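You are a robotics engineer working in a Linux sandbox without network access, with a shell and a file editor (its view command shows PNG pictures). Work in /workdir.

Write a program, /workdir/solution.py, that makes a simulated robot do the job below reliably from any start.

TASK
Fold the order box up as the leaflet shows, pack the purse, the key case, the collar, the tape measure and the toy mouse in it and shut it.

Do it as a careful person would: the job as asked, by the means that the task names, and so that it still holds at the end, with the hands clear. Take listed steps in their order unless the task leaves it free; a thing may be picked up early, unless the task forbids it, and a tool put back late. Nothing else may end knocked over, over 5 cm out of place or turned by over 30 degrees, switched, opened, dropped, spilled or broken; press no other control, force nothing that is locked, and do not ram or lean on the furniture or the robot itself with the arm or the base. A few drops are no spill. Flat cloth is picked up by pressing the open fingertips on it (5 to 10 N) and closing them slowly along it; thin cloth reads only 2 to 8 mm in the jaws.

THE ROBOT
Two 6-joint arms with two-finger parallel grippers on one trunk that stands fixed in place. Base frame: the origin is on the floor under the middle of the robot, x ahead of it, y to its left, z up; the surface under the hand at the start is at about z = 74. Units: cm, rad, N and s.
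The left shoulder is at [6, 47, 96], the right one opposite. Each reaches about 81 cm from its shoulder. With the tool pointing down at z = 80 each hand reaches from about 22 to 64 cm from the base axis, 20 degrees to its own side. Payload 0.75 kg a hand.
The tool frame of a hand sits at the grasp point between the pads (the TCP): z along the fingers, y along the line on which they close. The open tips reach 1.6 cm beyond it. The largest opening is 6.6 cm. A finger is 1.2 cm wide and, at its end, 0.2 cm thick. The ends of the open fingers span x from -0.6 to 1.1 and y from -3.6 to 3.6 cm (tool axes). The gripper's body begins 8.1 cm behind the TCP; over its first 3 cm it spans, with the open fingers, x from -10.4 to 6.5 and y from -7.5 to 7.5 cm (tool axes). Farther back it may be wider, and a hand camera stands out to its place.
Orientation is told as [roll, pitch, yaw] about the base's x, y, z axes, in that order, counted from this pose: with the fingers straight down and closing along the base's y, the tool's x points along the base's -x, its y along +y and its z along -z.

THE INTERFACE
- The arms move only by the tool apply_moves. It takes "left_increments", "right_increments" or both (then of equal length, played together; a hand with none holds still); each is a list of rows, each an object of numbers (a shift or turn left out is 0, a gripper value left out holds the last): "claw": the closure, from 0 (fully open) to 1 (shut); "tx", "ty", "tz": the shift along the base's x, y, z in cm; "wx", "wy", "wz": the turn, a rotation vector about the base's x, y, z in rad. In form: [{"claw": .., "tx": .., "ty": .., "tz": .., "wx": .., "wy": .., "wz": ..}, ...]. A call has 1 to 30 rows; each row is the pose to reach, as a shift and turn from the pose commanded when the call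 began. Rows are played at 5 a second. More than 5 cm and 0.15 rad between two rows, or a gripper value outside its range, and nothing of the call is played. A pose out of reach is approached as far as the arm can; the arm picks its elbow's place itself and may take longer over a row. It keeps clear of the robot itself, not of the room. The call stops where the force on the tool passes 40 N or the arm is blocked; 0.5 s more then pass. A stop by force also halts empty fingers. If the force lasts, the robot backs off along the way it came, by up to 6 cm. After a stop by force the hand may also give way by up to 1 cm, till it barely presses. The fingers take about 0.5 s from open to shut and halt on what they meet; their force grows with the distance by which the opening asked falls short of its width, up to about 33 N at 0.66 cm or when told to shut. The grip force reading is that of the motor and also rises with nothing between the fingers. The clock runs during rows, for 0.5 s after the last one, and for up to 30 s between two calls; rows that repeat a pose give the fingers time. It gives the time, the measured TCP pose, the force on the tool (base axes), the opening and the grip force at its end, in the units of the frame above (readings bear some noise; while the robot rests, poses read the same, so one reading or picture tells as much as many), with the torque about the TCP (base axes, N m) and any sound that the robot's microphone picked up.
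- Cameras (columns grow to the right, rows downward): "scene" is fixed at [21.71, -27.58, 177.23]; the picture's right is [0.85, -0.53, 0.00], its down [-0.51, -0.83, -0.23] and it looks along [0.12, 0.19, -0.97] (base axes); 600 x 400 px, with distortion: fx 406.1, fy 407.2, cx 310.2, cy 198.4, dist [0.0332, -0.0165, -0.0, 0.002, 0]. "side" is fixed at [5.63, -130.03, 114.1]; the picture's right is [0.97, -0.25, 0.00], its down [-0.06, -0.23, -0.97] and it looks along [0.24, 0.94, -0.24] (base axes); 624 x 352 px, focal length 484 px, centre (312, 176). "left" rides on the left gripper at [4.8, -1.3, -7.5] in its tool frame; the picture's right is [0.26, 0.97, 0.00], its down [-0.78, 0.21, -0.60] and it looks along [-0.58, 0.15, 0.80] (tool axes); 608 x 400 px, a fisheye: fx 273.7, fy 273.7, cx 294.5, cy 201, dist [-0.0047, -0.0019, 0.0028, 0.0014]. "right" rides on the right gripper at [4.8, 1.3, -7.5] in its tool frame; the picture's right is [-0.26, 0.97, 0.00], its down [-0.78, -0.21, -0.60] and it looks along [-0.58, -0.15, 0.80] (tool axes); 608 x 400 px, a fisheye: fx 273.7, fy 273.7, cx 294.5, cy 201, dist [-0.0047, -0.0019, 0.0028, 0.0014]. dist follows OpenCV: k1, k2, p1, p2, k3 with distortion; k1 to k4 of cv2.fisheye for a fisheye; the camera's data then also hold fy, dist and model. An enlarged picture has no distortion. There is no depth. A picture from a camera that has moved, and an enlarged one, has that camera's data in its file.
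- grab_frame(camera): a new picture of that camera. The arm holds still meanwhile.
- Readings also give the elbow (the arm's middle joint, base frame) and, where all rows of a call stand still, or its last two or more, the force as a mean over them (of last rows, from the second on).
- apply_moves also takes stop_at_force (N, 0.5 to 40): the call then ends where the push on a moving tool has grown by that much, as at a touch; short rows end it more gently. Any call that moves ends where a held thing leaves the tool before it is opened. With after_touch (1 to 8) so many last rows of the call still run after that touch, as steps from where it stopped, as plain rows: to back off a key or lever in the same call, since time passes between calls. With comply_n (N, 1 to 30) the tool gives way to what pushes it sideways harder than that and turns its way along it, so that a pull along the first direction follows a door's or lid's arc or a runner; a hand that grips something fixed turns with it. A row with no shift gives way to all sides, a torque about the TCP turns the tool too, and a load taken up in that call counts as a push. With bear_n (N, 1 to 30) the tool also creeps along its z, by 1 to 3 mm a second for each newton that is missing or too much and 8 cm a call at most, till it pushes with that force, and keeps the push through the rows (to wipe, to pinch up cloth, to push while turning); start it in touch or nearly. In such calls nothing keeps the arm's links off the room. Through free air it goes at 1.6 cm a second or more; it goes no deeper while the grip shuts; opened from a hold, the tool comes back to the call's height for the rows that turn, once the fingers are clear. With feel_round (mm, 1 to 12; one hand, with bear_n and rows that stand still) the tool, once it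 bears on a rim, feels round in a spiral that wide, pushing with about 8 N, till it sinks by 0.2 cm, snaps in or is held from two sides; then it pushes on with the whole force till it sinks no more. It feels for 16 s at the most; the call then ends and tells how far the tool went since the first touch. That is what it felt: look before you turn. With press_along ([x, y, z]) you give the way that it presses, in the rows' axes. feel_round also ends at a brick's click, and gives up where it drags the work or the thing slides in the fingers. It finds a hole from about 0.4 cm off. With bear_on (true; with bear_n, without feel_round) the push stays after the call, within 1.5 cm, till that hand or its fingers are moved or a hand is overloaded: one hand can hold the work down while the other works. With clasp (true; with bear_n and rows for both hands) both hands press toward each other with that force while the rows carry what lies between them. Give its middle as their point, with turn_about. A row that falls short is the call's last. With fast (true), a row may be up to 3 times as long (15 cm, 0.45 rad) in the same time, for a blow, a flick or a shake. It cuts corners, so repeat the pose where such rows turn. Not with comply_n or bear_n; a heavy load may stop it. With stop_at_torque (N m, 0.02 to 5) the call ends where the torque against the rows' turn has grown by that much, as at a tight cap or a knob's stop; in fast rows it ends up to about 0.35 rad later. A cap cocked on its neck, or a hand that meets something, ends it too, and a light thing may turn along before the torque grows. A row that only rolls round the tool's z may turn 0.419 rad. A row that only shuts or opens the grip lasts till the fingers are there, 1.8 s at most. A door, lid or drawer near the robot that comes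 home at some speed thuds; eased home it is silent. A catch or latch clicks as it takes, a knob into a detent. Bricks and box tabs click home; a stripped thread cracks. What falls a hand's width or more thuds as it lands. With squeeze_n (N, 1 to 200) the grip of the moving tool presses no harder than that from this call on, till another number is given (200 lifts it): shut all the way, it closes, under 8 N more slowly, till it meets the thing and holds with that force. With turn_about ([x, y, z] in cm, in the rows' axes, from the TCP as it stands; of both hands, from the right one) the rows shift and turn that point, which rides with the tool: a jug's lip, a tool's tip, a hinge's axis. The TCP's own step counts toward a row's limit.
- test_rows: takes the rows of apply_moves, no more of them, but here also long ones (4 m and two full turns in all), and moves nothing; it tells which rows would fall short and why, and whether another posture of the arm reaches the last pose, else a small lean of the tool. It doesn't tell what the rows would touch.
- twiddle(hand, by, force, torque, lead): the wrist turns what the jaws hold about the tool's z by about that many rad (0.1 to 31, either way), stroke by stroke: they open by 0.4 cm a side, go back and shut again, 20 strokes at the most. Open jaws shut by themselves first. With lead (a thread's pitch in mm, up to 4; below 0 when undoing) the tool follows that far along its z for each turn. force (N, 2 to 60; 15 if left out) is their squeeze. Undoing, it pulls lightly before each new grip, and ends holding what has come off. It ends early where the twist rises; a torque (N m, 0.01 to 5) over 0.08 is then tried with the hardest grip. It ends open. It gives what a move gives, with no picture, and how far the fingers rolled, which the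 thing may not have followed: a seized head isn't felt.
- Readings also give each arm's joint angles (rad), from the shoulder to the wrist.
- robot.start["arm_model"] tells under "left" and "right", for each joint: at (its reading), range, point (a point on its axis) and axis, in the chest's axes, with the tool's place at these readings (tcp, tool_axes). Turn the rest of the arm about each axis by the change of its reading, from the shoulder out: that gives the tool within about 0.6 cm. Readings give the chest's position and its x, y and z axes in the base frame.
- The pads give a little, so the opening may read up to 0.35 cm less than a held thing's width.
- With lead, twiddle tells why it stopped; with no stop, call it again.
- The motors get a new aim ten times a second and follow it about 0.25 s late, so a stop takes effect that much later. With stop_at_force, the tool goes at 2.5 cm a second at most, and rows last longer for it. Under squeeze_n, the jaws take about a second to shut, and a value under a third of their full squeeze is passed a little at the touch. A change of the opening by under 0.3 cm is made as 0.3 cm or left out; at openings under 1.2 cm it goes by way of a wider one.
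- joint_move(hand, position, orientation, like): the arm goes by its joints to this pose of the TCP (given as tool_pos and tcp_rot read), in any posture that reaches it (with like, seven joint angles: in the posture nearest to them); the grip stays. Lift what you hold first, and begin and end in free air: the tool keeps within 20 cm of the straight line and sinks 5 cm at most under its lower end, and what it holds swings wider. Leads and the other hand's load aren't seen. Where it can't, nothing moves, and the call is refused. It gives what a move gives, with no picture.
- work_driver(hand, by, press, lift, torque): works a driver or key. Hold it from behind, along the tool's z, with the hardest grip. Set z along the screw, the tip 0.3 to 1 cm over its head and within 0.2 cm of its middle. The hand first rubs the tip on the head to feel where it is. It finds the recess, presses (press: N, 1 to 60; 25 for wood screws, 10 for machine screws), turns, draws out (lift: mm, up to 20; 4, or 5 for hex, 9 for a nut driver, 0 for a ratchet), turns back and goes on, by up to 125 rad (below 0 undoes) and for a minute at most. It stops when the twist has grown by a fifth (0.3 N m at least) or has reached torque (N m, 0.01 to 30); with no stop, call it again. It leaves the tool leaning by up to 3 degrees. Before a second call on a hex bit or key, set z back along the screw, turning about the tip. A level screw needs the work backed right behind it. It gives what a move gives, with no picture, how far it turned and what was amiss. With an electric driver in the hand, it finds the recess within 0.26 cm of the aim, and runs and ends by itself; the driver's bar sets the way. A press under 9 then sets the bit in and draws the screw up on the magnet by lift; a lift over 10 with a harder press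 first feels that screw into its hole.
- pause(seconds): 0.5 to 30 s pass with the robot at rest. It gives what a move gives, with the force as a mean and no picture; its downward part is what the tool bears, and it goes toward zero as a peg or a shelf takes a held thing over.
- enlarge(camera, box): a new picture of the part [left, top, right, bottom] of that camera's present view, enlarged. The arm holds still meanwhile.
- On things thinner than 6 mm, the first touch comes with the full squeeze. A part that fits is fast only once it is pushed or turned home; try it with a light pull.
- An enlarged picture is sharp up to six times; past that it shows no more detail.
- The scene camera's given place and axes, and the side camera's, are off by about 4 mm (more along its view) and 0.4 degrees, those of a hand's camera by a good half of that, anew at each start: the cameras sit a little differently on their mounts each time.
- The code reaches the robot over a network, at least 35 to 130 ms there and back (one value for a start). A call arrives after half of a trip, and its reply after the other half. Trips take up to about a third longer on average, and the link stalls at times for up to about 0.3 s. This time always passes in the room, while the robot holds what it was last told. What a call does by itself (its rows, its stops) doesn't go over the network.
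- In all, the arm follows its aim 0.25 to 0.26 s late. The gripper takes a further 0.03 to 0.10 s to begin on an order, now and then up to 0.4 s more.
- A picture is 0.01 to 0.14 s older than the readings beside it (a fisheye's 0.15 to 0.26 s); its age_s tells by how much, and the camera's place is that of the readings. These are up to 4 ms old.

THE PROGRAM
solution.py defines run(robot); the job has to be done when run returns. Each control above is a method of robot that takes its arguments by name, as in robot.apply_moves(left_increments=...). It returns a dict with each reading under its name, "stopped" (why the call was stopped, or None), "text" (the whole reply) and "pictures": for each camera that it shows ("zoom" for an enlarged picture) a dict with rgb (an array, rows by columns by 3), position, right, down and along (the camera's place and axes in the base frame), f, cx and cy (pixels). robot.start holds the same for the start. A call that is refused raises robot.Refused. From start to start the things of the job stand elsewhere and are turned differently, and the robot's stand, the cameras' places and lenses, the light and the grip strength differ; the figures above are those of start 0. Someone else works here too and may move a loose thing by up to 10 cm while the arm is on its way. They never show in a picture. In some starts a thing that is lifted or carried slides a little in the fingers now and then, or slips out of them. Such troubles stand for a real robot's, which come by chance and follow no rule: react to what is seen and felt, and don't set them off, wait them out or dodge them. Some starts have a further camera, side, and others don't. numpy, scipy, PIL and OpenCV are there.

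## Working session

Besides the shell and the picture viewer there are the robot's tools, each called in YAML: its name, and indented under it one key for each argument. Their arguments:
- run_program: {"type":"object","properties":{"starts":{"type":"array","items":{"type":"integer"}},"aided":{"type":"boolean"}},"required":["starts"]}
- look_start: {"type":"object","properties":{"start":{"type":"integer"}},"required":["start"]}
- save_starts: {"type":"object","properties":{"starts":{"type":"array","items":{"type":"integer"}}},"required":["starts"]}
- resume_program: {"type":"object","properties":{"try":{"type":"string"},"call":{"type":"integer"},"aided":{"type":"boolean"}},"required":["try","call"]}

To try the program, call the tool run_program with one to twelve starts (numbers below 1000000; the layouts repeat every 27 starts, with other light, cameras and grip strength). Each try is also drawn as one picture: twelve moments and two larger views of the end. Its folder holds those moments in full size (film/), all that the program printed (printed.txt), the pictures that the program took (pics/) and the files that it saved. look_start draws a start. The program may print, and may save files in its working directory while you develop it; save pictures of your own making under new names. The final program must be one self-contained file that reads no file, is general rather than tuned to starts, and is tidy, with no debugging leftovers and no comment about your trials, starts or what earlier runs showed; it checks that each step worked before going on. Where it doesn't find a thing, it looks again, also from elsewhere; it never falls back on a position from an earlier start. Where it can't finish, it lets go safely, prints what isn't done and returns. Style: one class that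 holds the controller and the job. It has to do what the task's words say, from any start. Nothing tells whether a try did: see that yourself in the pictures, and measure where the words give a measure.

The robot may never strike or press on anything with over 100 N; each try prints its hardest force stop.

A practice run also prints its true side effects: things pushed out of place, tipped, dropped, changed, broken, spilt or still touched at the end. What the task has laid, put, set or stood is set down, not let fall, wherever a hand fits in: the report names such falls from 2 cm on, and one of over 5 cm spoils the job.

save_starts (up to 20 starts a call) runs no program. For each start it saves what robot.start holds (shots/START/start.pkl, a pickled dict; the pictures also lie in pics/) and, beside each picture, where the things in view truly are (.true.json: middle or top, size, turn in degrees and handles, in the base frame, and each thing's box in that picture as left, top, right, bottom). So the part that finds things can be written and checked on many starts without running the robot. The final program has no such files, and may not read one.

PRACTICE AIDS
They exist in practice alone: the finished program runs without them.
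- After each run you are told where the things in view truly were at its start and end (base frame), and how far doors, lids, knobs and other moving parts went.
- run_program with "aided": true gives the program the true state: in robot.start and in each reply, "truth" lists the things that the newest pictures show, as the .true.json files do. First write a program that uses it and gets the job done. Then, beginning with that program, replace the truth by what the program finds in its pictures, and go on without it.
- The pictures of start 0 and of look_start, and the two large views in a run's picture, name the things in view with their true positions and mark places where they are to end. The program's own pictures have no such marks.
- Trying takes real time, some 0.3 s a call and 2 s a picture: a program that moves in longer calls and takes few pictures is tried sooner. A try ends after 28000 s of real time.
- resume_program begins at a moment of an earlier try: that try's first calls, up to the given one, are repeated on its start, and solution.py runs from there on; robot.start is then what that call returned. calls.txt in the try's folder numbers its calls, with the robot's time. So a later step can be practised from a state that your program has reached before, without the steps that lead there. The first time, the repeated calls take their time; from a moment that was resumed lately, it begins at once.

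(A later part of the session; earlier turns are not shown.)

```bash
cd /workdir; ls; wc -l src/*; cat dev/final.sh dev/mk.sh; cat src/00_head.py src/10_arms.py
```

```text
__pycache__
dev
k.pkl
pics
runs
shots
solution.py
src
start0
  196 src/00_head.py
  252 src/10_arms.py
  310 src/20_sight.py
  223 src/25_goods.py
  326 src/30_fold.py
  174 src/40_job.py
    3 src/90_tail.py
 1484 total
#!/bin/bash
cd /workdir; cat src/*.py | grep -v '#D$' > ${1:-solution.py}; python3 -m py_compile ${1:-solution.py}
#!/bin/bash
cd /workdir; cat src/[0-8]*.py dev/devbase.py dev/$1.py > solution.py; python3 -m py_compile solution.py
"""Folds the order box, packs the five goods in it and shuts it.

Units are cm, rad and s.  The box frame (u, v, z) has its origin under the middle of the base
panel, u across the box, v toward the front wall and z up from the table.
"""
import contextlib
import itertools
import re
from types import SimpleNamespace

import cv2
import numpy as np
from scipy import ndimage
from scipy.optimize import least_squares
from scipy.spatial.transform import Rotation

HANDS = ('left', 'right')
UP = np.array([0., 0., 1.])
HOME = np.diag([-1., 1., -1.])      # tool axes at roll = pitch = yaw = 0
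JOINTS = [0, 1, 3, 4, 5, 6]         # the third reading belongs to no joint
ROW = ('tx', 'ty', 'tz', 'wx', 'wy', 'wz')
OPEN = 6.6
TIP = np.array([0.25, 0., 1.6])     # middle between the fingertips, in tool axes
CARD = 0.15
FREE = np.zeros(3)                  # no push
STIFFNESS = np.array([150, 290, 450, 95, 95, 20.]) * 100    # of the joints, N cm per rad

# Points on the outside of the shut fingers and of the gripper's body, in tool axes.
FINGERS = np.array([(.25 + side * (.6 + .36 * min(back, 6.5)), finger * (.01 + out * (.2 + .36 * min(back, 6.5))), 1.6 - back)
                    for back in (0, .8, 1.6, 2.4, 3.5, 5, 6.5, 8) for side in (-1, 0, 1) for finger in (-1, 1)
                    for out in (0, 1)])
BODY = np.array([*itertools.product((-2.5, 2.5), (-7.5, -4, 0, 4, 7.5), (-8.1, -11)),
                 *itertools.product((-10.4, -6), (-3, 0, 3), (-9.5, -15)),
                 *itertools.product((4.5, 6.5), (-3, 0, 3), (-7.5, -11))])
FLY_X = 51.                         # the hands travel sideways no farther out than this
WORK = (53, 57, 63.5, 64), (17.5, 9, 7, -99)       # x and y of the line that the folding keeps to the right of

# The panels of the blank: what each hangs on, the way it lies from its crease, and its outline, which begins
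# on that crease and runs anticlockwise.  Those on the far side (u > 0) are mirrored to the near side.
PANELS = {
    'base': (None, (0, 0), ((9.1, -8.45), (9.1, 8.45))),
    'front wall': ('base', (0, 1), ((9., 8.45), (9., 13.8))),
    'wall top': ('front wall', (0, 1), ((8.9, 13.8), (8.9, 14.3))),
    'inner wall': ('wall top', (0, 1), ((8.9, 14.3), (8.58, 19.69), (6.9, 19.69), (6.6, 19.89), (3.6, 19.89), (3.3, 19.69))),
    'back wall': ('base', (0, -1), ((-9., -8.45), (-9., -14.))),
    'lid': ('back wall', (0, -1), ((-8.8, -14.), (-8.8, -30.1))),
    'flap': ('lid', (0, -1), ((-8.3, -30.1), (-7.1, -34.7))),
    'far wall': ('base', (1, 0), ((9.1, -8.2), (14.53, -8.2), (14.53, 8.25), (9.1, 8.25))),
    'far front ear': ('far wall', (0, 1), ((14.39, 8.25), (14.39, 12.25), (13.38, 14.29), (9.3, 14.29), (9.3, 8.25))),
    'far back ear': ('far wall', (0, -1), ((9.3, -8.2), (9.3, -14.09), (13.35, -14.09), (14.38, -12.08), (14.38, -8.2))),
    'far wing': ('lid', (1, 0), ((8.8, -29.59), (13.45, -27.73), (13.46, -19.5), (12.55, -17.67), (11.58, -16.18),
                                 (10.57, -15.1), (9.75, -14.58), (8.8, -14.3))),
}
for _name, (_parent, _way, _outline) in list(PANELS.items()):
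    _mirrored = tuple((-u, v) for u, v in _outline[::-1])
    if _name.startswith('far'):
        PANELS[_name.replace('far', 'near')] = (_parent.replace('far', 'near'), (-_way[0], _way[1]), _mirrored)
    else:
        PANELS[_name] = (_parent, _way, _outline + _mirrored)

# Colours are log(red / green) and log(blue / green) against the white card.
WOOD, MAT = np.array([.165, -.27]), np.array([.3, -.04])
# The goods in the order of packing: size, squareness of the outline, colour and its spread, range of
# brightness, and their place in the box.
GOODS = {name: SimpleNamespace(size=size, squareness=squareness, colour=colour, spread=spread, light=light, slot=slot)
         for name, size, squareness, colour, spread, light, slot in (
             ('toy mouse', (4.5, 2.6), 2, (.04, -.035), .14, (.22, .8), (0, 0)),
             ('key case', (5.6, 3.), 7, (-.44, -.29), .36, (.15, .9), (4.6, -3.4)),
             ('purse', (5., 4.2), 7, (-.33, .39), .4, (.15, .9), (-4.6, -3.2)),
             ('tape measure', (4.1, 4.1), 2, (.24, -1.05), .45, (.45, 1.3), (4.3, 2.7)),
             ('collar', (4., 4.), 2, (.56, -.03), .26, (.1, .6), (-4.3, 2.7)))}

# An arm's errors: zero, play and sag of each joint, then shift and turn of its camera's mount.
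ERROR_MEAN = np.r_[np.zeros(12), np.radians([0, .2, .5, 0, 0, 0]), np.zeros(6)]
ERROR_SPREAD = np.r_[np.radians([1, 1, 1, 2.5, 1.5, 2.5]), np.radians([.08, .08, .08, .15, .1, .25]),
                     np.radians([.01, .6, 1, 1, 1, .01]), [.15] * 3, [.004] * 3]


def spacing():
    """Weights on the panels' corners for points every half centimetre round them and just beyond; and their counts."""
    outlines = [np.array(outline) for _, _, outline in PANELS.values()]
    corners, weights, counts = iter(np.eye(sum(map(len, outlines)))), [], []
    for outline in outlines:
        own, before = [next(corners) for _ in outline], len(weights)
        for k in range(len(outline)):
            count = int(2 * np.linalg.norm(outline[k] - outline[k - 1])) + 1
            weights += [[own[k - 1] + (own[k] - own[k - 1]) * (step + more) / count for more in (.5, .6)] for step in range(count)]
        counts.append(len(weights) - before)
    return *np.moveaxis(weights, 1, 0), counts


BETWEEN = spacing()


class Trouble(Exception):
    """A step did not work out."""


def unit(v):
    return np.asarray(v, float) / np.linalg.norm(v)


def turn(rotvec):
    return cv2.Rodrigues(np.asarray(rotvec, float))[0]


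def rotvec(matrix):
    return Rotation.from_matrix(matrix).as_rotvec()


def axes(fingers, closing):
    """Tool axes with the fingers along one direction, closing as nearly as can be along another."""
    z = unit(fingers)
    y = unit(closing - z * (z @ closing))
    return np.c_[np.cross(y, z), y, z]


def heading(degrees):
    return np.array([np.cos(np.radians(degrees)), np.sin(np.radians(degrees)), 0.])


def project(cam, points):
    x, y, z = np.moveaxis((points - cam.position) @ cam.axes, -1, 0)
    k = cam.dist
    if cam.model == 'fisheye':
        r = np.hypot(x, y) + 1e-12
        t = np.minimum(np.arctan2(r, z), 1.5)
        gain = t * (1 + k[0] * t ** 2 + k[1] * t ** 4 + k[2] * t ** 6 + k[3] * t ** 8) / r
        x, y = x * gain, y * gain
    else:
        x, y = x / np.maximum(z, 1e-3), y / np.maximum(z, 1e-3)
        if k is not None:
            r = np.minimum(x * x + y * y, 2)
            gain = 1 + k[0] * r + k[1] * r ** 2 + k[4] * r ** 3
            x, y = (x * gain + 2 * k[2] * x * y + k[3] * (r + 2 * x * x),
                    y * gain + 2 * k[3] * x * y + k[2] * (r + 2 * y * y))
    return np.stack([cam.cx + cam.fx * x, cam.cy + cam.fy * y], -1)


def nudged(cam, change):
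    """The camera shifted by change[:3] and turned by change[3:]."""
    return SimpleNamespace(**{**vars(cam), 'position': cam.position + change[:3],
                              'axes': turn(change[3:]) @ cam.axes})


def plan(scale, low=(10, -75), high=(85, 55)):
    """A grid of points on the table's plan, so many to the centimetre; rows run along x."""
    return np.stack(np.meshgrid(*(np.arange(a, b, 1 / scale) for a, b in zip(low, high)), indexing='ij'), -1)


def contrast(tint, light, size):
    """How much each point differs from what lies so many points round it."""
    shade = np.clip(128 + 100 * np.dstack([tint, .3 * np.log(light)]), 0, 255).astype(np.uint8)
    return np.linalg.norm(shade.astype(float) - cv2.medianBlur(shade, size), axis=-1) / 100


def sample(image, pixels):
    """The picture's colours at these places; black beyond its border."""
    return np.stack([ndimage.map_coordinates(image[..., k], [pixels[..., 1], pixels[..., 0]], order=1)
                     for k in range(3)], -1)


class BoxJob:
    """The controller of the two arms and the job that they do."""

    def __init__(self, robot):
        self.robot = robot
        self.table = 74.
        self.box = np.array([40., 0, 0])        # x, y and yaw of the base panel
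        self.folds = dict.fromkeys(PANELS, 0.)      # degrees by which each panel is turned up
        self.scene_error = np.zeros(6)
        self.scene = self.camera(robot.start['pictures']['scene'])
        self.views = []                 # pictures of the flat blank, for the calibration
        self.places = []                # where the blank lay in them
        self.touches = []               # joint readings of fingertips that press on it
        self.white = {}                 # the card's colour in each camera
        self.heights = None             # of what stands about, over the plan of the table
        self.standing = False           # whether the box's walls are up
        self.goods = {}                 # x, y and yaw of each
        self.holder = None              # the hand that presses the box on the table
        self.carrying = False
        self.clicks = 0                 # heard so far
        self.leaflet = 99.              # x of the foot of the leaflet behind the work
        self.arms = {}
        for hand in HANDS:
            model = robot.start['arm_model'][hand]
            chest = np.array(robot.start['chest position'], float)
            axis = np.array(model['axis'], float)[JOINTS]
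            self.arms[hand] = SimpleNamespace(
                at=np.array(model['at'])[JOINTS], limits=np.array(model['range'])[JOINTS],
                point=np.array(model['point'])[JOINTS] + chest, axis=axis / np.linalg.norm(axis, axis=1)[:, None],
                tcp=np.array(model['tcp']) + chest,
                tool=Rotation.from_matrix(np.array(model['tool_axes']).T).as_matrix(),
                error=ERROR_MEAN.copy(), way=np.ones(6), opening=OPEN, lost=True, parked=False)
        self.take(robot.start)

    # ---------------------------------------------------------------- arms

    def take(self, reply):
        self.reply = reply
        self.clicks += sum(line.count('click') for line in reply['text'].splitlines() if line.startswith('heard'))
        for hand, arm in self.arms.items():
            arm.read = np.array(reply[hand + '_joint angles'])[JOINTS]

    def forward(self, arm, q):
        """TCP, tool axes, Jacobian and the weight on each joint, at joint angles q."""
        rot, shift, points, ways = np.eye(3), np.zeros(3), [], []
        for point, axis, angle in zip(arm.point, arm.axis, q - arm.at):
            points.append(rot @ point + shift)
            ways.append(rot @ axis)
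            step = turn(ways[-1] * angle)
            rot, shift = step @ rot, step @ (shift - points[-1]) + points[-1]
        tcp, points, ways = rot @ arm.tcp + shift, np.array(points), np.array(ways)
        weight = np.zeros(6)
        for mass, centre, carriers in ((.35, points[2], 2), (.65, points[4], 3), (.25, tcp, 5)):
            weight[:carriers] -= mass * np.cross(ways, centre - points)[:carriers, 2] / 100
        return SimpleNamespace(tcp=tcp, tool=rot @ arm.tool, points=points, weight=weight,
                               jacobian=np.vstack([np.cross(ways, tcp - points).T, ways.T]))

    def inverse(self, arm, tcp, tool, q):
        """Joint angles near q for this pose, or None."""
        q, scale = np.array(q, float), np.array([1, 1, 1, 30, 30, 30.])
        for _ in range(50):
            now = self.forward(arm, q)
            miss = np.r_[tcp - now.tcp, rotvec(tool @ now.tool.T)] * scale
            if np.abs(miss).max() < 2e-3:
                break
            jac = now.jacobian * scale[:, None]
            step = np.linalg.solve(jac.T @ jac + .3 * np.eye(6), jac.T @ miss)
            q += step * min(1, .3 / np.abs(step).max())
        inside = (q > arm.limits[:, 0] + .03).all() and (q < arm.limits[:, 1] - .03).all()
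        return q if inside and np.abs(miss).max() < .05 and q[2] > .3 else None

    def posture(self, hand, tcp, tool):
        """The joint angles, with the elbow up and the forearm unrolled, for a pose; or None."""
        arm = self.arms[hand]
        was, out = arm.point[4] - arm.point[1], tcp - np.linalg.norm(arm.tcp - arm.point[4]) * tool[:, 2] - arm.point[1]
        if np.linalg.norm(out) > np.linalg.norm(arm.point[[1, 4]] - arm.point[2], axis=1).sum() + 1:
            return None
        waist = arm.at[0] + arm.axis[0, 2] * np.arctan2(np.cross(was, out)[2], was[:2] @ out[:2])
        q = np.array([waist, .4, 1.4, 0, 1.2, 0])
        pose = self.forward(arm, q)
        q[5] = np.clip(rotvec(tool @ pose.tool.T) @ pose.jacobian[3:, 5], -2.9, 2.9)
        q = self.inverse(arm, tcp, tool, q)
        return q if q is not None and abs(q[3]) < 1.75 and q[4] > .15 else None

    @staticmethod
    def deviation(error, way, weight):
        """How far the joints truly stand from their readings."""
        return error[:6] + error[6:12] * way + error[12:18] * weight

    @staticmethod
    def lag(way, weight):
        """How far the joints' readings come to rest from their aim, by friction and weight."""
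        forth = np.array([-3, -4 + 16 * weight[1], -2, -4, -4, -3])
        back = np.array([3, 5 + 75 * weight[1], 14, 4, 4, 3])
        return np.where(way > 0, forth, back) / 1000

    def angles(self, hand):
        arm = self.arms[hand]
        return arm.read + self.deviation(arm.error, arm.way, self.forward(arm, arm.read).weight)

    def tip(self, hand, finger=0):
        """Where a fingertip (finger = 1 or -1, on the tool's y) or the middle between them is."""
        now = self.forward(self.arms[hand], self.angles(hand))
        return now.tcp + now.tool @ (TIP + [0, finger * self.arms[hand].opening / 2, 0])

    def aim(self, hand, finger=0):
        """Where it has been sent."""
        arm = self.arms[hand]
        return arm.goal[0] + arm.goal[1] @ (TIP + [0, finger * arm.opening / 2, 0])

    def synchronise(self, hand, rise=1.):
        """Rises a little by a move to an absolute pose, so that the commanded pose is known."""
        arm = self.arms[hand]
        now = self.forward(arm, arm.read)
        place = now.tcp + rise * UP
        self.take(self.robot.joint_move(hand=hand, position=place.tolist(),
                                        orientation=Rotation.from_matrix(now.tool @ HOME).as_euler('xyz').tolist()))
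        arm.command = self.inverse(arm, place, now.tool, arm.read)
        if arm.command is None:
            arm.command = arm.read.copy()
        arm.origin, arm.lost = (place, now.tool), False
        self.settle(hand)

    def settle(self, hand):
        """Takes the hand's present pose for its goal."""
        arm = self.arms[hand]
        arm.last = self.angles(hand)
        now = self.forward(arm, arm.last)
        arm.goal, arm.push = (now.tcp, now.tool), FREE

    def line(self, hand, stops, finger=0, step=1.5):
        """Poses along straight lines through stops of (fingertip, tool axes, opening, push); None keeps one."""
        arm = self.arms[hand]
        was, poses = (self.aim(hand, finger), arm.goal[1], arm.opening, arm.push), []
        for stop in stops:
            stop = (*stop, None, None, None) if isinstance(stop, tuple) else (stop, None, None, None)
            to = tuple(old if new is None else new for old, new in zip(was, stop))
            swing = rotvec(to[1] @ was[1].T)
            count = int(max(np.linalg.norm(to[0] - was[0]) / step, np.linalg.norm(swing) / .08,
                            abs(to[2] - was[2]) / (2 * step), np.linalg.norm(to[3] - was[3]) / 6)) + 1
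            for share in np.arange(1, count + 1) / count:
                point, opening, push = (was[k] + (to[k] - was[k]) * share for k in (0, 2, 3))
                tool = turn(swing * share) @ was[1]
                lever = tool @ (TIP + [0, finger * opening / 2, 0])
                poses.append((point - lever, tool, opening, np.r_[push, np.cross(lever, push)]))
            was = to
        return poses

    def commands(self, hand, poses):
        """The joint aims that bring the hand truly along these poses, with their pushes."""
        arm = self.arms[hand]
        q, last, way, plan = self.angles(hand), arm.last, arm.way, []
        for tcp, tool, opening, wrench in poses:
            q = self.inverse(arm, tcp, tool, q)
            if q is None:
                raise Trouble(f'the {hand} hand does not reach {tcp.round(1)}')
            pose = self.forward(arm, q)
            strain = pose.jacobian.T @ wrench / STIFFNESS
            moving = np.abs(q + .3 * strain - last) > .0015
            new_way = np.where(moving, np.sign(q + .3 * strain - last), way)
            friction = [self.deviation(arm.error, w, pose.weight) + self.lag(w, pose.weight) for w in (way, new_way)]
            if not plan and (new_way != way)[1:3].any():     # take up the friction before setting off
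                plan.append((arm.command + friction[0] - friction[1], arm.opening))
            way, last = new_way, np.where(moving, q + .3 * strain, last)
            plan.append((q + strain - friction[1], opening))
        return plan, way, last

    def play(self, paths, rest=0, **options):
        """Moves the hands together along their poses and rests there for so many rows."""
        plans = {}
        for hand, poses in paths.items():
            arm = self.arms[hand]
            plans[hand], arm.way, arm.last = self.commands(hand, poses)
            arm.goal, arm.push, arm.parked = poses[-1][:2], poses[-1][3][:3], False
        count, first, slips = max(map(len, plans.values())) + rest, 0, 0
        while first < count:
            standing = {hand: [(arm.command, None)] for hand, arm in self.arms.items()}
            rows = {hand: self.rows(hand, [plan[min(k, len(plan) - 1)] for k in range(first, min(first + 30, count))])
                    for hand, plan in plans.items()}
            stop = self.send(rows, **options)
            if not stop:
                first += 30
                continue
            # Card that touches both fingers passes for a held thing, and the robot stops when it lets go.
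            slip, slips = re.search(r'row (\d+).*held thing left', stop), slips + 1
            if not slip or self.carrying or slips > 6:
                for hand in HANDS:
                    self.settle(hand)
                raise Trouble(f'a move was stopped: {stop}')
            first, plans = first + int(slip[1]) - 1, {**standing, **plans}

    def rows(self, hand, plan):
        """The rows of one call for these joint aims and openings."""
        arm, rows = self.arms[hand], []
        for arm.command, opening in plan:
            pose = self.forward(arm, arm.command)
            row = np.r_[pose.tcp - arm.origin[0], rotvec(pose.tool @ arm.origin[1].T)]
            rows.append(dict(zip(ROW, row.round(6).tolist())))
            if opening not in (None, arm.opening):
                rows[-1]['claw'], arm.opening = float(np.clip(1 - opening / OPEN, 0, 1)), opening
        arm.origin = pose.tcp, pose.tool
        return rows

    def send(self, rows, **options):
        """Plays rows; if they fail, it tells why, and both hands' aims are then where they stand."""
        try:
            self.take(self.robot.apply_moves(**{hand + '_increments': rows[hand] for hand in rows}, **options))
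            stop = self.reply['stopped'] or ('out of reach' if 'out of reach' in self.reply['text'] else None)
        except self.robot.Refused as refusal:
            stop = str(refusal)
        if stop:
            for hand, arm in self.arms.items():
                pose = self.forward(arm, arm.read)
                arm.command, arm.origin, arm.lost = arm.read.copy(), (pose.tcp, pose.tool), True
                arm.opening = self.width(hand)
        return stop

    def width(self, hand):
        return float(np.clip(self.reply[hand + '_grip_width'], 0, OPEN))

    def move(self, hand, *stops, finger=0, step=1.5, rest=0, **options):
        self.play({hand: self.line(hand, stops, finger, step)}, rest, **options)

    def flight(self, hand, point, tool, opening=None, finger=0, step=4.):
        """Poses of a flight through free air: the wrist unwinds, and the hand keeps back from the leaflets."""
        arm = self.arms[hand]
        if arm.lost:
            self.synchronise(hand)
        opening = arm.opening if opening is None else opening
        tcp = point - tool @ (TIP + [0, finger * opening / 2, 0])
        start, end = self.angles(hand), self.posture(hand, tcp, tool)
        if end is None:
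            raise Trouble(f'the {hand} hand does not reach {tcp.round(1)}')
        begin = self.forward(arm, start)
        first, last = (np.minimum(place, [FLY_X, np.inf, np.inf]) for place in (begin.tcp, tcp))
        speeds = [self.forward(arm, start + (end - start) * share).jacobian @ (end - start) for share in (0, .5, 1)]
        count = int(max(max(np.linalg.norm(s[:3]) / step, np.linalg.norm(s[3:]) / .125) for s in speeds)) + 2
        poses = [(place, begin.tool, arm.opening) for place in np.linspace(begin.tcp, first, int(np.ceil((begin.tcp - first)[0] / 2.5)) + 1)[1:]]
        for share in np.arange(1, count + 1) / count:
            pose, place = self.forward(arm, start + (end - start) * share), first + (last - first) * share
            poses.append((np.r_[place[:2], max(place[2], pose.tcp[2])], pose.tool, arm.opening + (opening - arm.opening) * share))
        poses += [(place, tool, opening) for place in np.linspace(last, tcp, int(np.ceil((tcp - last)[0] / 2.5)) + 1)[1:]]
        return [(*pose, np.zeros(6)) for pose in poses]

    def fly(self, hand, point, tool, opening=None, finger=0, rest=0):
        self.play({hand: self.flight(hand, point, tool, opening, finger)}, rest)

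    def grip(self, hand, opening, newtons, rows=1):
        """Closes the fingers toward an opening, no harder than that; gives the opening they come to."""
        self.send({hand: [{'claw': 1 - opening / OPEN}] * rows}, squeeze_n=newtons)
        self.arms[hand].opening = self.width(hand)
        return self.arms[hand].opening

    def wait(self, seconds):
        self.take(self.robot.pause(seconds=seconds))

    def park(self, *hands):
        """Draws the hands back and takes them out of the scene camera's view of the work."""
        hands, low = [hand for hand in hands if not self.arms[hand].parked], {}
        for hand in hands:
            fingers, height = self.arms[hand].goal[1][:, 2], self.aim(hand)[2] - self.table
            if height < 8:
                low[hand] = self.line(hand, [(self.aim(hand) + .6 * UP, None, None, FREE),
                                             self.aim(hand) + (9 - height) * fingers / min(fingers[2], -.7)], step=2.5)
        if low:
            self.play(low)
        if hands:
            self.play({hand: self.flight(hand, np.array([26, 46 if hand == 'left' else -52, self.table + 27]), HOME)
                       for hand in hands}, rest=1)
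        for hand in hands:
            self.arms[hand].parked = True
            self.holder = None if hand == self.holder else self.holder

    def let_go(self):
        """Opens the fingers and parks the hands."""
        self.carrying = False
        for hand in HANDS:
            if not self.arms[hand].parked:
                self.grip(hand, min(OPEN, self.width(hand) + 1), 200)
                self.settle(hand)
        self.park(*HANDS)

    def recover(self, trouble):
        print(f'Trying again, as {trouble}.')
        self.let_go()
```

```bash
cd /workdir; cat src/20_sight.py
```

```text
    # ---------------------------------------------------------------- cameras

    @staticmethod
    def camera(picture):
        return SimpleNamespace(
            image=cv2.GaussianBlur(np.asarray(picture['rgb'], np.float32), (0, 0), .6),
            position=np.array(picture['position'], float),
            axes=np.array([picture['right'], picture['down'], picture['along']], float).T,
            fx=picture['f'], fy=picture.get('fy', picture['f']), cx=picture['cx'], cy=picture['cy'],
            dist=picture.get('dist'), model=picture.get('model'))

    def overhead(self, centre=None, radius=None):
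        """A picture of the scene camera, enlarged about a point if one is given."""
        if centre is None:
            picture = self.robot.grab_frame(camera='scene')['pictures']['scene']
        else:
            size = np.array(self.scene.image.shape[1::-1], float)
            half = size * min(.5, self.scene.fx * radius / np.linalg.norm(centre - self.scene.position) / size[1])
            middle = np.clip(project(self.scene, centre), half, size - half)
            box = np.r_[middle - half, middle + half].round().astype(int).tolist()
            picture = self.robot.enlarge(camera='scene', box=box)['pictures']['zoom']
        cam = self.camera(picture)
        cam.hand, cam.given = None, (cam.position, cam.axes)
        return nudged(cam, self.scene_error)

    def snap(self, hand):
        """A picture of a hand's camera, placed where that camera truly is."""
        arm, reply = self.arms[hand], self.reply
        cam = self.camera(self.robot.grab_frame(camera=hand)['pictures'][hand])
        tool = Rotation.from_euler('xyz', reply[hand + '_tcp_rot']).as_matrix() @ HOME
        cam.mount = tool.T @ (cam.position - reply[hand + '_tool_pos']), tool.T @ cam.axes
        cam.hand, cam.read, cam.way = hand, arm.read.copy(), arm.way.copy()
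        cam.weight = self.forward(arm, arm.read).weight
        cam.position, cam.axes = self.mounted(cam, arm.error)
        return cam

    def mounted(self, cam, error):
        pose = self.forward(self.arms[cam.hand], cam.read + self.deviation(error, cam.way, cam.weight))
        return pose.tcp + pose.tool @ (cam.mount[0] + error[18:21]), pose.tool @ turn(error[21:]) @ cam.mount[1]

    # ---------------------------------------------------------------- the blank

    def at(self, u, v, z=0., box=None):
        x, y, _ = self.box if box is None else box
        return self.along(u, v, z, box) + [x, y, self.table]

    def along(self, u, v, z=0., box=None):
        yaw = (self.box if box is None else box)[2]
        return np.stack(np.broadcast_arrays(u, v, z), -1) @ turn(yaw * UP).T

    def local(self, point):
        return (point - self.at(0, 0)) @ turn(self.box[2] * UP)

    def panels(self, box=None, folds=None):
        """The corners of every panel, in the base frame."""
        box = self.box if box is None else box
        frames, corners = {None: (turn(box[2] * UP), self.at(0, 0, CARD / 2, box))}, []
        for (name, (parent, (du, dv), outline)), degrees in zip(PANELS.items(), self.folds.values() if folds is None else folds):
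            (rot, shift), outline = frames[parent], np.c_[outline, np.zeros(len(outline))]
            step = turn(np.radians(degrees) * np.array([dv, -du, 0]))
            frames[name] = rot, shift = rot @ step, shift + rot @ (outline[0] - step @ outline[0])
            corners.append(outline @ rot.T + shift + CARD / 2 * UP)
        return corners

    @staticmethod
    def rim(panels):
        """Points all round each panel, and points a little farther along its edge."""
        corners = np.concatenate(panels)
        return BETWEEN[0] @ corners, BETWEEN[1] @ corners

    @staticmethod
    def silhouette(polygons, shape):
        mask = np.zeros(shape[:2], np.uint8)
        for polygon in polygons:
            cv2.fillPoly(mask, [np.clip(polygon * 8, -1e5, 1e5).round().astype(np.int32)], 1, shift=3)
        return mask

    def edges(self, cam, panels, reach):
        """Seeks the box's outline against the table, up to reach pixels off: which rim points, where, which way."""
        points, ahead = self.rim(panels)
        pixels = project(cam, points)
        run = project(cam, ahead) - pixels
        out = run[:, ::-1] * [1, -1] / (np.linalg.norm(run, axis=1)[:, None] + 1e-9)
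        polygons = np.split(pixels, np.cumsum(BETWEEN[2])[:-1])
        mask = self.silhouette(polygons, cam.image.shape)
        inside = [np.max([ndimage.map_coordinates(mask, (pixels + side * gap * out).T[::-1], order=0)
                          for gap in (2.5, 4, 6)], 0).astype(int) for side in (-1, 1)]
        out *= (inside[0] - inside[1])[:, None]
        # The outside of a standing panel takes on the table's colour, so that its top would pass for its foot.
        normals = [unit(np.cross(corners[1] - corners[0], corners[-1] - corners[0])) for corners in panels]
        dull = self.silhouette([polygon for polygon, corners, normal in zip(polygons, panels, normals)
                                if normal @ (cam.position - corners[0]) < 0 and normal[2] > -.7], cam.image.shape)
        out *= 1 - ndimage.map_coordinates(dull, (pixels - 2 * out).T[::-1], order=0)[:, None]
        steps = np.arange(-reach - 3, reach + 3.01, .5)
        colour = sample(cam.image, pixels[:, None] + steps[:, None] * out[:, None]) + 5
        red, blue = colour[..., 0], colour[..., 2]
        drop = blue[:, 4:-8] - blue[:, 8:-4]
        pale = np.log(blue / red)
        card = (pale[:, :-12] - pale[:, 12:] > .15) & (blue[:, :-12] > 80) & (red[:, 12:] > .45 * red[:, :-12])
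        score, rows = np.where(card, drop, 0), np.arange(len(points))
        best = np.clip(score.argmax(1), 1, drop.shape[1] - 2)
        before, peak, after = (drop[rows, best + k] for k in (-1, 0, 1))
        found = (score[rows, best] > 10) & (peak >= before) & (peak >= after)
        offset = steps[6:-6][best] + .25 * (before - after) / np.minimum(before - 2 * peak + after, -1e-3)
        return found, (pixels + offset[:, None] * out)[found], out[found]

    def register(self, cam, reaches):
        """Places the camera so that the flat blank fits its picture; None if it does not."""
        panels, change = self.panels(), np.zeros(6)
        for reach in reaches:
            found, pixels, out = self.edges(nudged(cam, change), panels, reach)
            if found.sum() < 40:
                return None
            points = self.rim(panels)[0][found]
            fit = least_squares(lambda x: np.r_[((project(nudged(cam, x), points) - pixels) * out).sum(1), .3 * x[:3], 3 * x[3:]],
                                change, loss='cauchy', f_scale=max(reach / 6, .3))
            change = fit.x
        if (np.abs(fit.fun[:-6]) < .5).sum() < max(40, .7 * found.sum()):
            return None
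        placed = nudged(cam, change)
        spread = np.linalg.inv(fit.jac.T @ fit.jac) * .3 ** 2
        return SimpleNamespace(position=self.local(placed.position), axes=turn(-self.box[2] * UP) @ placed.axes,
                               spread=spread)

    def locate(self, cam, reaches=(16, 8, 4, 2), least=50):
        """Fits the box's place and its folds to its outline in a picture; True if they fit."""
        def misses(x):
            off = ((project(cam, self.rim(self.panels(x[:3], x[3:]))[0][found]) - pixels) * out).sum(1)
            return np.r_[off / np.sqrt(1 + (off / max(reach / 5, .6)) ** 2), (x - expected) / doubt]

        expected = x = np.r_[self.box, list(self.folds.values())]
        doubt = np.array([3, 3, .2] + [3 if degrees else .2 for degrees in self.folds.values()])
        for reach in reaches:
            found, pixels, out = self.edges(cam, self.panels(x[:3], x[3:]), reach)
            if found.sum() < least:
                return False
            fit = least_squares(misses, x, x_scale=doubt, max_nfev=12)
            x = fit.x
        spread = np.sqrt(np.diag(np.linalg.inv(fit.jac.T @ fit.jac)))
        self.quality = found.sum(), (np.abs(fit.fun[:-len(x)]) < .5).sum(), spread[:3] * [1, 1, 20]  #D
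        if (np.abs(fit.fun[:-len(x)]) < .5).sum() < max(least, .6 * found.sum()) or (spread[:3] * [1, 1, 20]).max() > .25:
            return False
        self.box = x[:3]
        self.seen = dict(zip(PANELS, x[3:]))  #D
        return True

    def judge(self, cam, names, settings, slack=0):
        """Takes that setting of these panels' folds which fits a picture best, by outline and brown cut edges.

        The outline may lie so many pixels off as slack tells.
        """
        def outlines(setting):
            panels = self.panels(folds={**self.folds, **dict(zip(names, setting))}.values())
            return np.split(project(cam, self.rim(panels)[0]), np.cumsum(BETWEEN[2])[:-1])

        rgb = (cam.image + 4) / self.white[cam.hand]
        pale, light = np.log(rgb[..., 2] / rgb[..., 0]), rgb.max(-1)
        card = np.where(light > .25, np.clip((pale + .22) / .1, -1, np.clip((light - .4) / .2, 0, 1)), -.1)
        card = np.pad(card, slack).astype(np.float32)
        lines = cv2.dilate(cv2.morphologyEx(pale, cv2.MORPH_BLACKHAT, np.ones((7, 7))), np.ones((3, 3)))
        lines = np.clip(lines / .12, 0, 1) * ndimage.binary_erosion(light > .25, iterations=3)
        if 'ear' in names[0]:       # an ear shows against the base, while the box's own outline would mislead
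            lines *= ndimage.binary_erosion(self.silhouette(outlines([90]), pale.shape), iterations=7)
        scores = []
        for setting in settings:
            polygons = outlines(setting)
            own = np.concatenate([polygon for name, polygon in zip(PANELS, polygons) if name in names])
            fit = cv2.matchTemplate(card, self.silhouette(polygons, pale.shape).astype(np.float32), cv2.TM_CCORR)
            _, best, _, shift = cv2.minMaxLoc(fit)
            scores.append(best + 30 * ndimage.map_coordinates(lines, (own + shift - slack).T[::-1], order=1).sum())
        self.folds.update(zip(names, settings[np.argmax(scores)]))

    def plan_view(self, cam, grid, height=0.):
        """The picture's colours at these points of the table's plan."""
        return sample(cam.image, project(cam, np.insert(grid, 2, self.table + height, -1))) + 4

    def balance(self, cam):
        """Notes the colour of white in this camera: by the flat blank and, as that may glare, the wood round it."""
        card, wood = (self.at(*plan(1, (-13 - more, -28 - more), (13 + more, 13 + more)).reshape(-1, 2).T)[:, :2]
                      for more in (0, 12))
        colours = self.plan_view(cam, card)
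        self.white[cam.hand] = np.median(colours[colours[:, 1] > .75 * np.percentile(colours[:, 1], 95)], 0)
        tint, light = self.tints(cam, wood)
        tint = tint[(np.linalg.norm(tint - WOOD, axis=1) < .15) & (light > .5)]
        if len(tint) > 50:
            self.white[cam.hand][::2] *= np.exp(np.median(tint, 0) - WOOD)

    def tints(self, cam, grid, height=0.):
        """Colour and brightness at these points of the table's plan."""
        rgb = self.plan_view(cam, grid, height) / self.white[cam.hand]
        return np.log(rgb[..., ::2] / rgb[..., 1:2]), rgb.max(-1)

    def search(self, cam):
        """Seeks the box, folded as it should be by now, anywhere on the table."""
        view = self.plan_view(cam, plan(2))
        pale, bright = np.log(view[..., 2] / view[..., 0]), view[..., 1]
        lit = bright > .55 * np.percentile(bright, 90)
        card = np.where(lit & (pale > np.percentile(pale[lit], [20, 85]).mean()), 1, -1).astype(np.float32)
        card = cv2.copyMakeBorder(card, 80, 80, 80, 80, cv2.BORDER_CONSTANT, value=-1)
        best, (x, y, turned) = (-np.inf,), self.box
        for yaw in turned + np.radians(np.arange(-60, 61, 3) if self.places else np.arange(-180, 180, 3)):
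            shadows = (cam.position + (corners - cam.position) * (self.table - cam.position[2]) / (corners[:, 2:] - cam.position[2])
                       for corners in self.panels((x, y, yaw)))
            inside = self.silhouette([(shadow[:, 1::-1] - [y, x]) * 2 + 80 for shadow in shadows], (161, 161))
            ring = cv2.dilate(inside, np.ones((11, 11))) - inside
            score = cv2.matchTemplate(card, (inside / inside.sum() - ring / ring.sum()).astype(np.float32), cv2.TM_CCORR)
            if self.places:
                score -= np.linalg.norm(plan(2) - [x, y], axis=-1) > 16
            row, column = np.unravel_index(score.argmax(), score.shape)
            best = max(best, (score.max(), 10 + row / 2, -75 + column / 2, yaw))
        self.box = np.array(best[1:])

    def look(self):
        """Finds the box afresh; the hands go out of the view, though one that holds it only if it must."""
        self.park(*(hand for hand in HANDS if hand != self.holder))
        was = self.box
        for attempt in range(3):
            if attempt:
                self.park(*HANDS)
                self.search(self.overhead())
            if self.locate(self.overhead(self.at(0, -7), 30 + 6 * attempt), least=50 if self.holder else 80):
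                return
            self.box = was
        raise Trouble('the box is not to be seen')

    def viewpoints(self, hand):
        """Fingertip places and tool axes from which a hand sees the flat blank, with its joints set variously."""
        side = 1 if hand == 'left' else -1
        for u, v, z, lean, yaw in ((-8, 13, 15, 0, -70), (4, 12, 14, 20, -130), (3, 10, 14, 30, -80),
                                   (-10, 7, 14, 20, 10), (-6, 20, 12, 0, -110), (-10, 10, 14, 0, -20)):
            tool = turn([-side * np.radians(lean), 0, 0]) @ turn(side * np.radians(yaw) * UP) @ HOME
            point = np.maximum(self.at(u, side * (v + 3) - 3, z), [29, -99, 0])
            for nearer in range(0, 24, 2):
                q = self.posture(hand, point + [0, side * nearer, 0] - tool @ TIP, tool)
                if q is not None and q[2] > .6:
                    yield point + [0, side * nearer, 0], tool
                    break

    def survey(self, hand):
        """Looks at the flat blank from all round, and fits the arms' errors; the hands are parked."""
        for _ in range(3):
            self.search(self.overhead())
            self.look()
            views, place = [], len(self.places)
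            for point, tool in self.viewpoints(hand):
                self.fly(hand, point, tool, OPEN, rest=2)
                cam = self.snap(hand)
                seen = self.register(cam, (35, 20, 10, 4, 2))
                if seen:
                    if hand not in self.white:
                        self.balance(cam)
                    cam.image = None
                    views.append((hand, place, cam, seen))
            self.park(hand)
            before, cam = self.box.copy(), self.overhead(self.at(0, -7), 32)
            seen = self.locate(cam) and np.abs((self.box - before) * [1, 1, 20]).max() < .3 and self.register(cam, (5, 2))
            if seen and len(views) >= 4:
                self.places.append(self.box.copy())
                self.views += [*views, (None, place, cam.given, seen)]
                return self.calibrate()
        raise Trouble(f'the {hand} hand does not get a good look at the flat box')

    def sound(self, hand):
        """Presses the fingertips on the flat blank here and there, which tells how high they truly are."""
        arm = self.arms[hand]
        for u, v in ((-11, -23), (11, -23), (12, 0), (6, 17), (-6, 17), (-11, 0)):
            distance = np.linalg.norm((self.at(u, v) - arm.point[1])[:2])
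            lean = np.clip(1.3 * (distance - 48), 0, 30)
            spot = self.at(u, v, CARD - .05 + .6 * np.sin(np.radians(lean)))
            if 30 < distance < 70 and spot[0] > 26:
                self.fly(hand, spot + 7 * UP, self.leaning(hand, spot, lean), 0)
                self.touch_down(hand, spot, 13)
                self.touches.append((hand, arm.read.copy(), arm.way.copy(), spot[2] - self.table))
                print('  touch', hand, spot[:2], round(self.tip(hand)[2] - spot[2], 2))  #D
                self.move(hand, (spot + UP, None, None, FREE), spot + 7 * UP, step=2.5)
        self.park(hand)

    def calibrate(self):
        """Fits the arms' errors, the scene camera's and the blank's places to all views and touches of the blank."""
        floor = np.diag([.04] * 3 + [.002] * 3) ** 2
        weights = [np.linalg.cholesky(np.linalg.inv(seen.spread + (floor if hand else floor / 100))).T
                   for hand, _, _, seen in self.views]

        def misses(x):
            errors, scene, places = dict(zip(HANDS, x[:48].reshape(2, 24))), x[48:54], x[55:].reshape(-1, 3)
            out = [(errors[hand] - ERROR_MEAN) / ERROR_SPREAD for hand in HANDS]
            out += [scene / ([.5] * 3 + [.007] * 3), [(x[54] - 74) / .3], (places - self.places).ravel() / 5]
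            for (hand, place, cam, seen), weight in zip(self.views, weights):
                position, rot = self.mounted(cam, errors[hand]) if hand else (cam[0] + scene[:3], turn(scene[3:]) @ cam[1])
                frame = turn(places[place, 2] * UP)
                out.append(weight @ np.r_[frame @ seen.position + [*places[place, :2], x[54]] - position,
                                          rotvec(frame @ seen.axes @ rot.T)])
            for hand, read, way, height in self.touches:
                arm = self.arms[hand]
                pose = self.forward(arm, read + self.deviation(errors[hand], way, self.forward(arm, read).weight))
                out.append([((pose.tcp + pose.tool @ TIP)[2] - x[54] - height) / .07])
            return np.concatenate(out)

        start = np.r_[self.arms['left'].error, self.arms['right'].error, self.scene_error, self.table,
                      np.ravel(self.places)]
        fit = least_squares(misses, start, x_scale='jac', max_nfev=10)
        fit = least_squares(misses, fit.x, loss='soft_l1', f_scale=2, x_scale='jac', max_nfev=15)
        self.arms['left'].error, self.arms['right'].error = fit.x[:24], fit.x[24:48]
        self.scene_error, self.table = fit.x[48:54], fit.x[54]
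        self.places = list(fit.x[55:].reshape(-1, 3))
        self.box = self.places[-1].copy()
        print('  calibrated', self.table.round(2), fit.fun[len(fit.fun) - len(self.touches):] * .07, *(arm.error[18:21] for arm in self.arms.values()))  #D
        for hand in HANDS:
            self.settle(hand)
```

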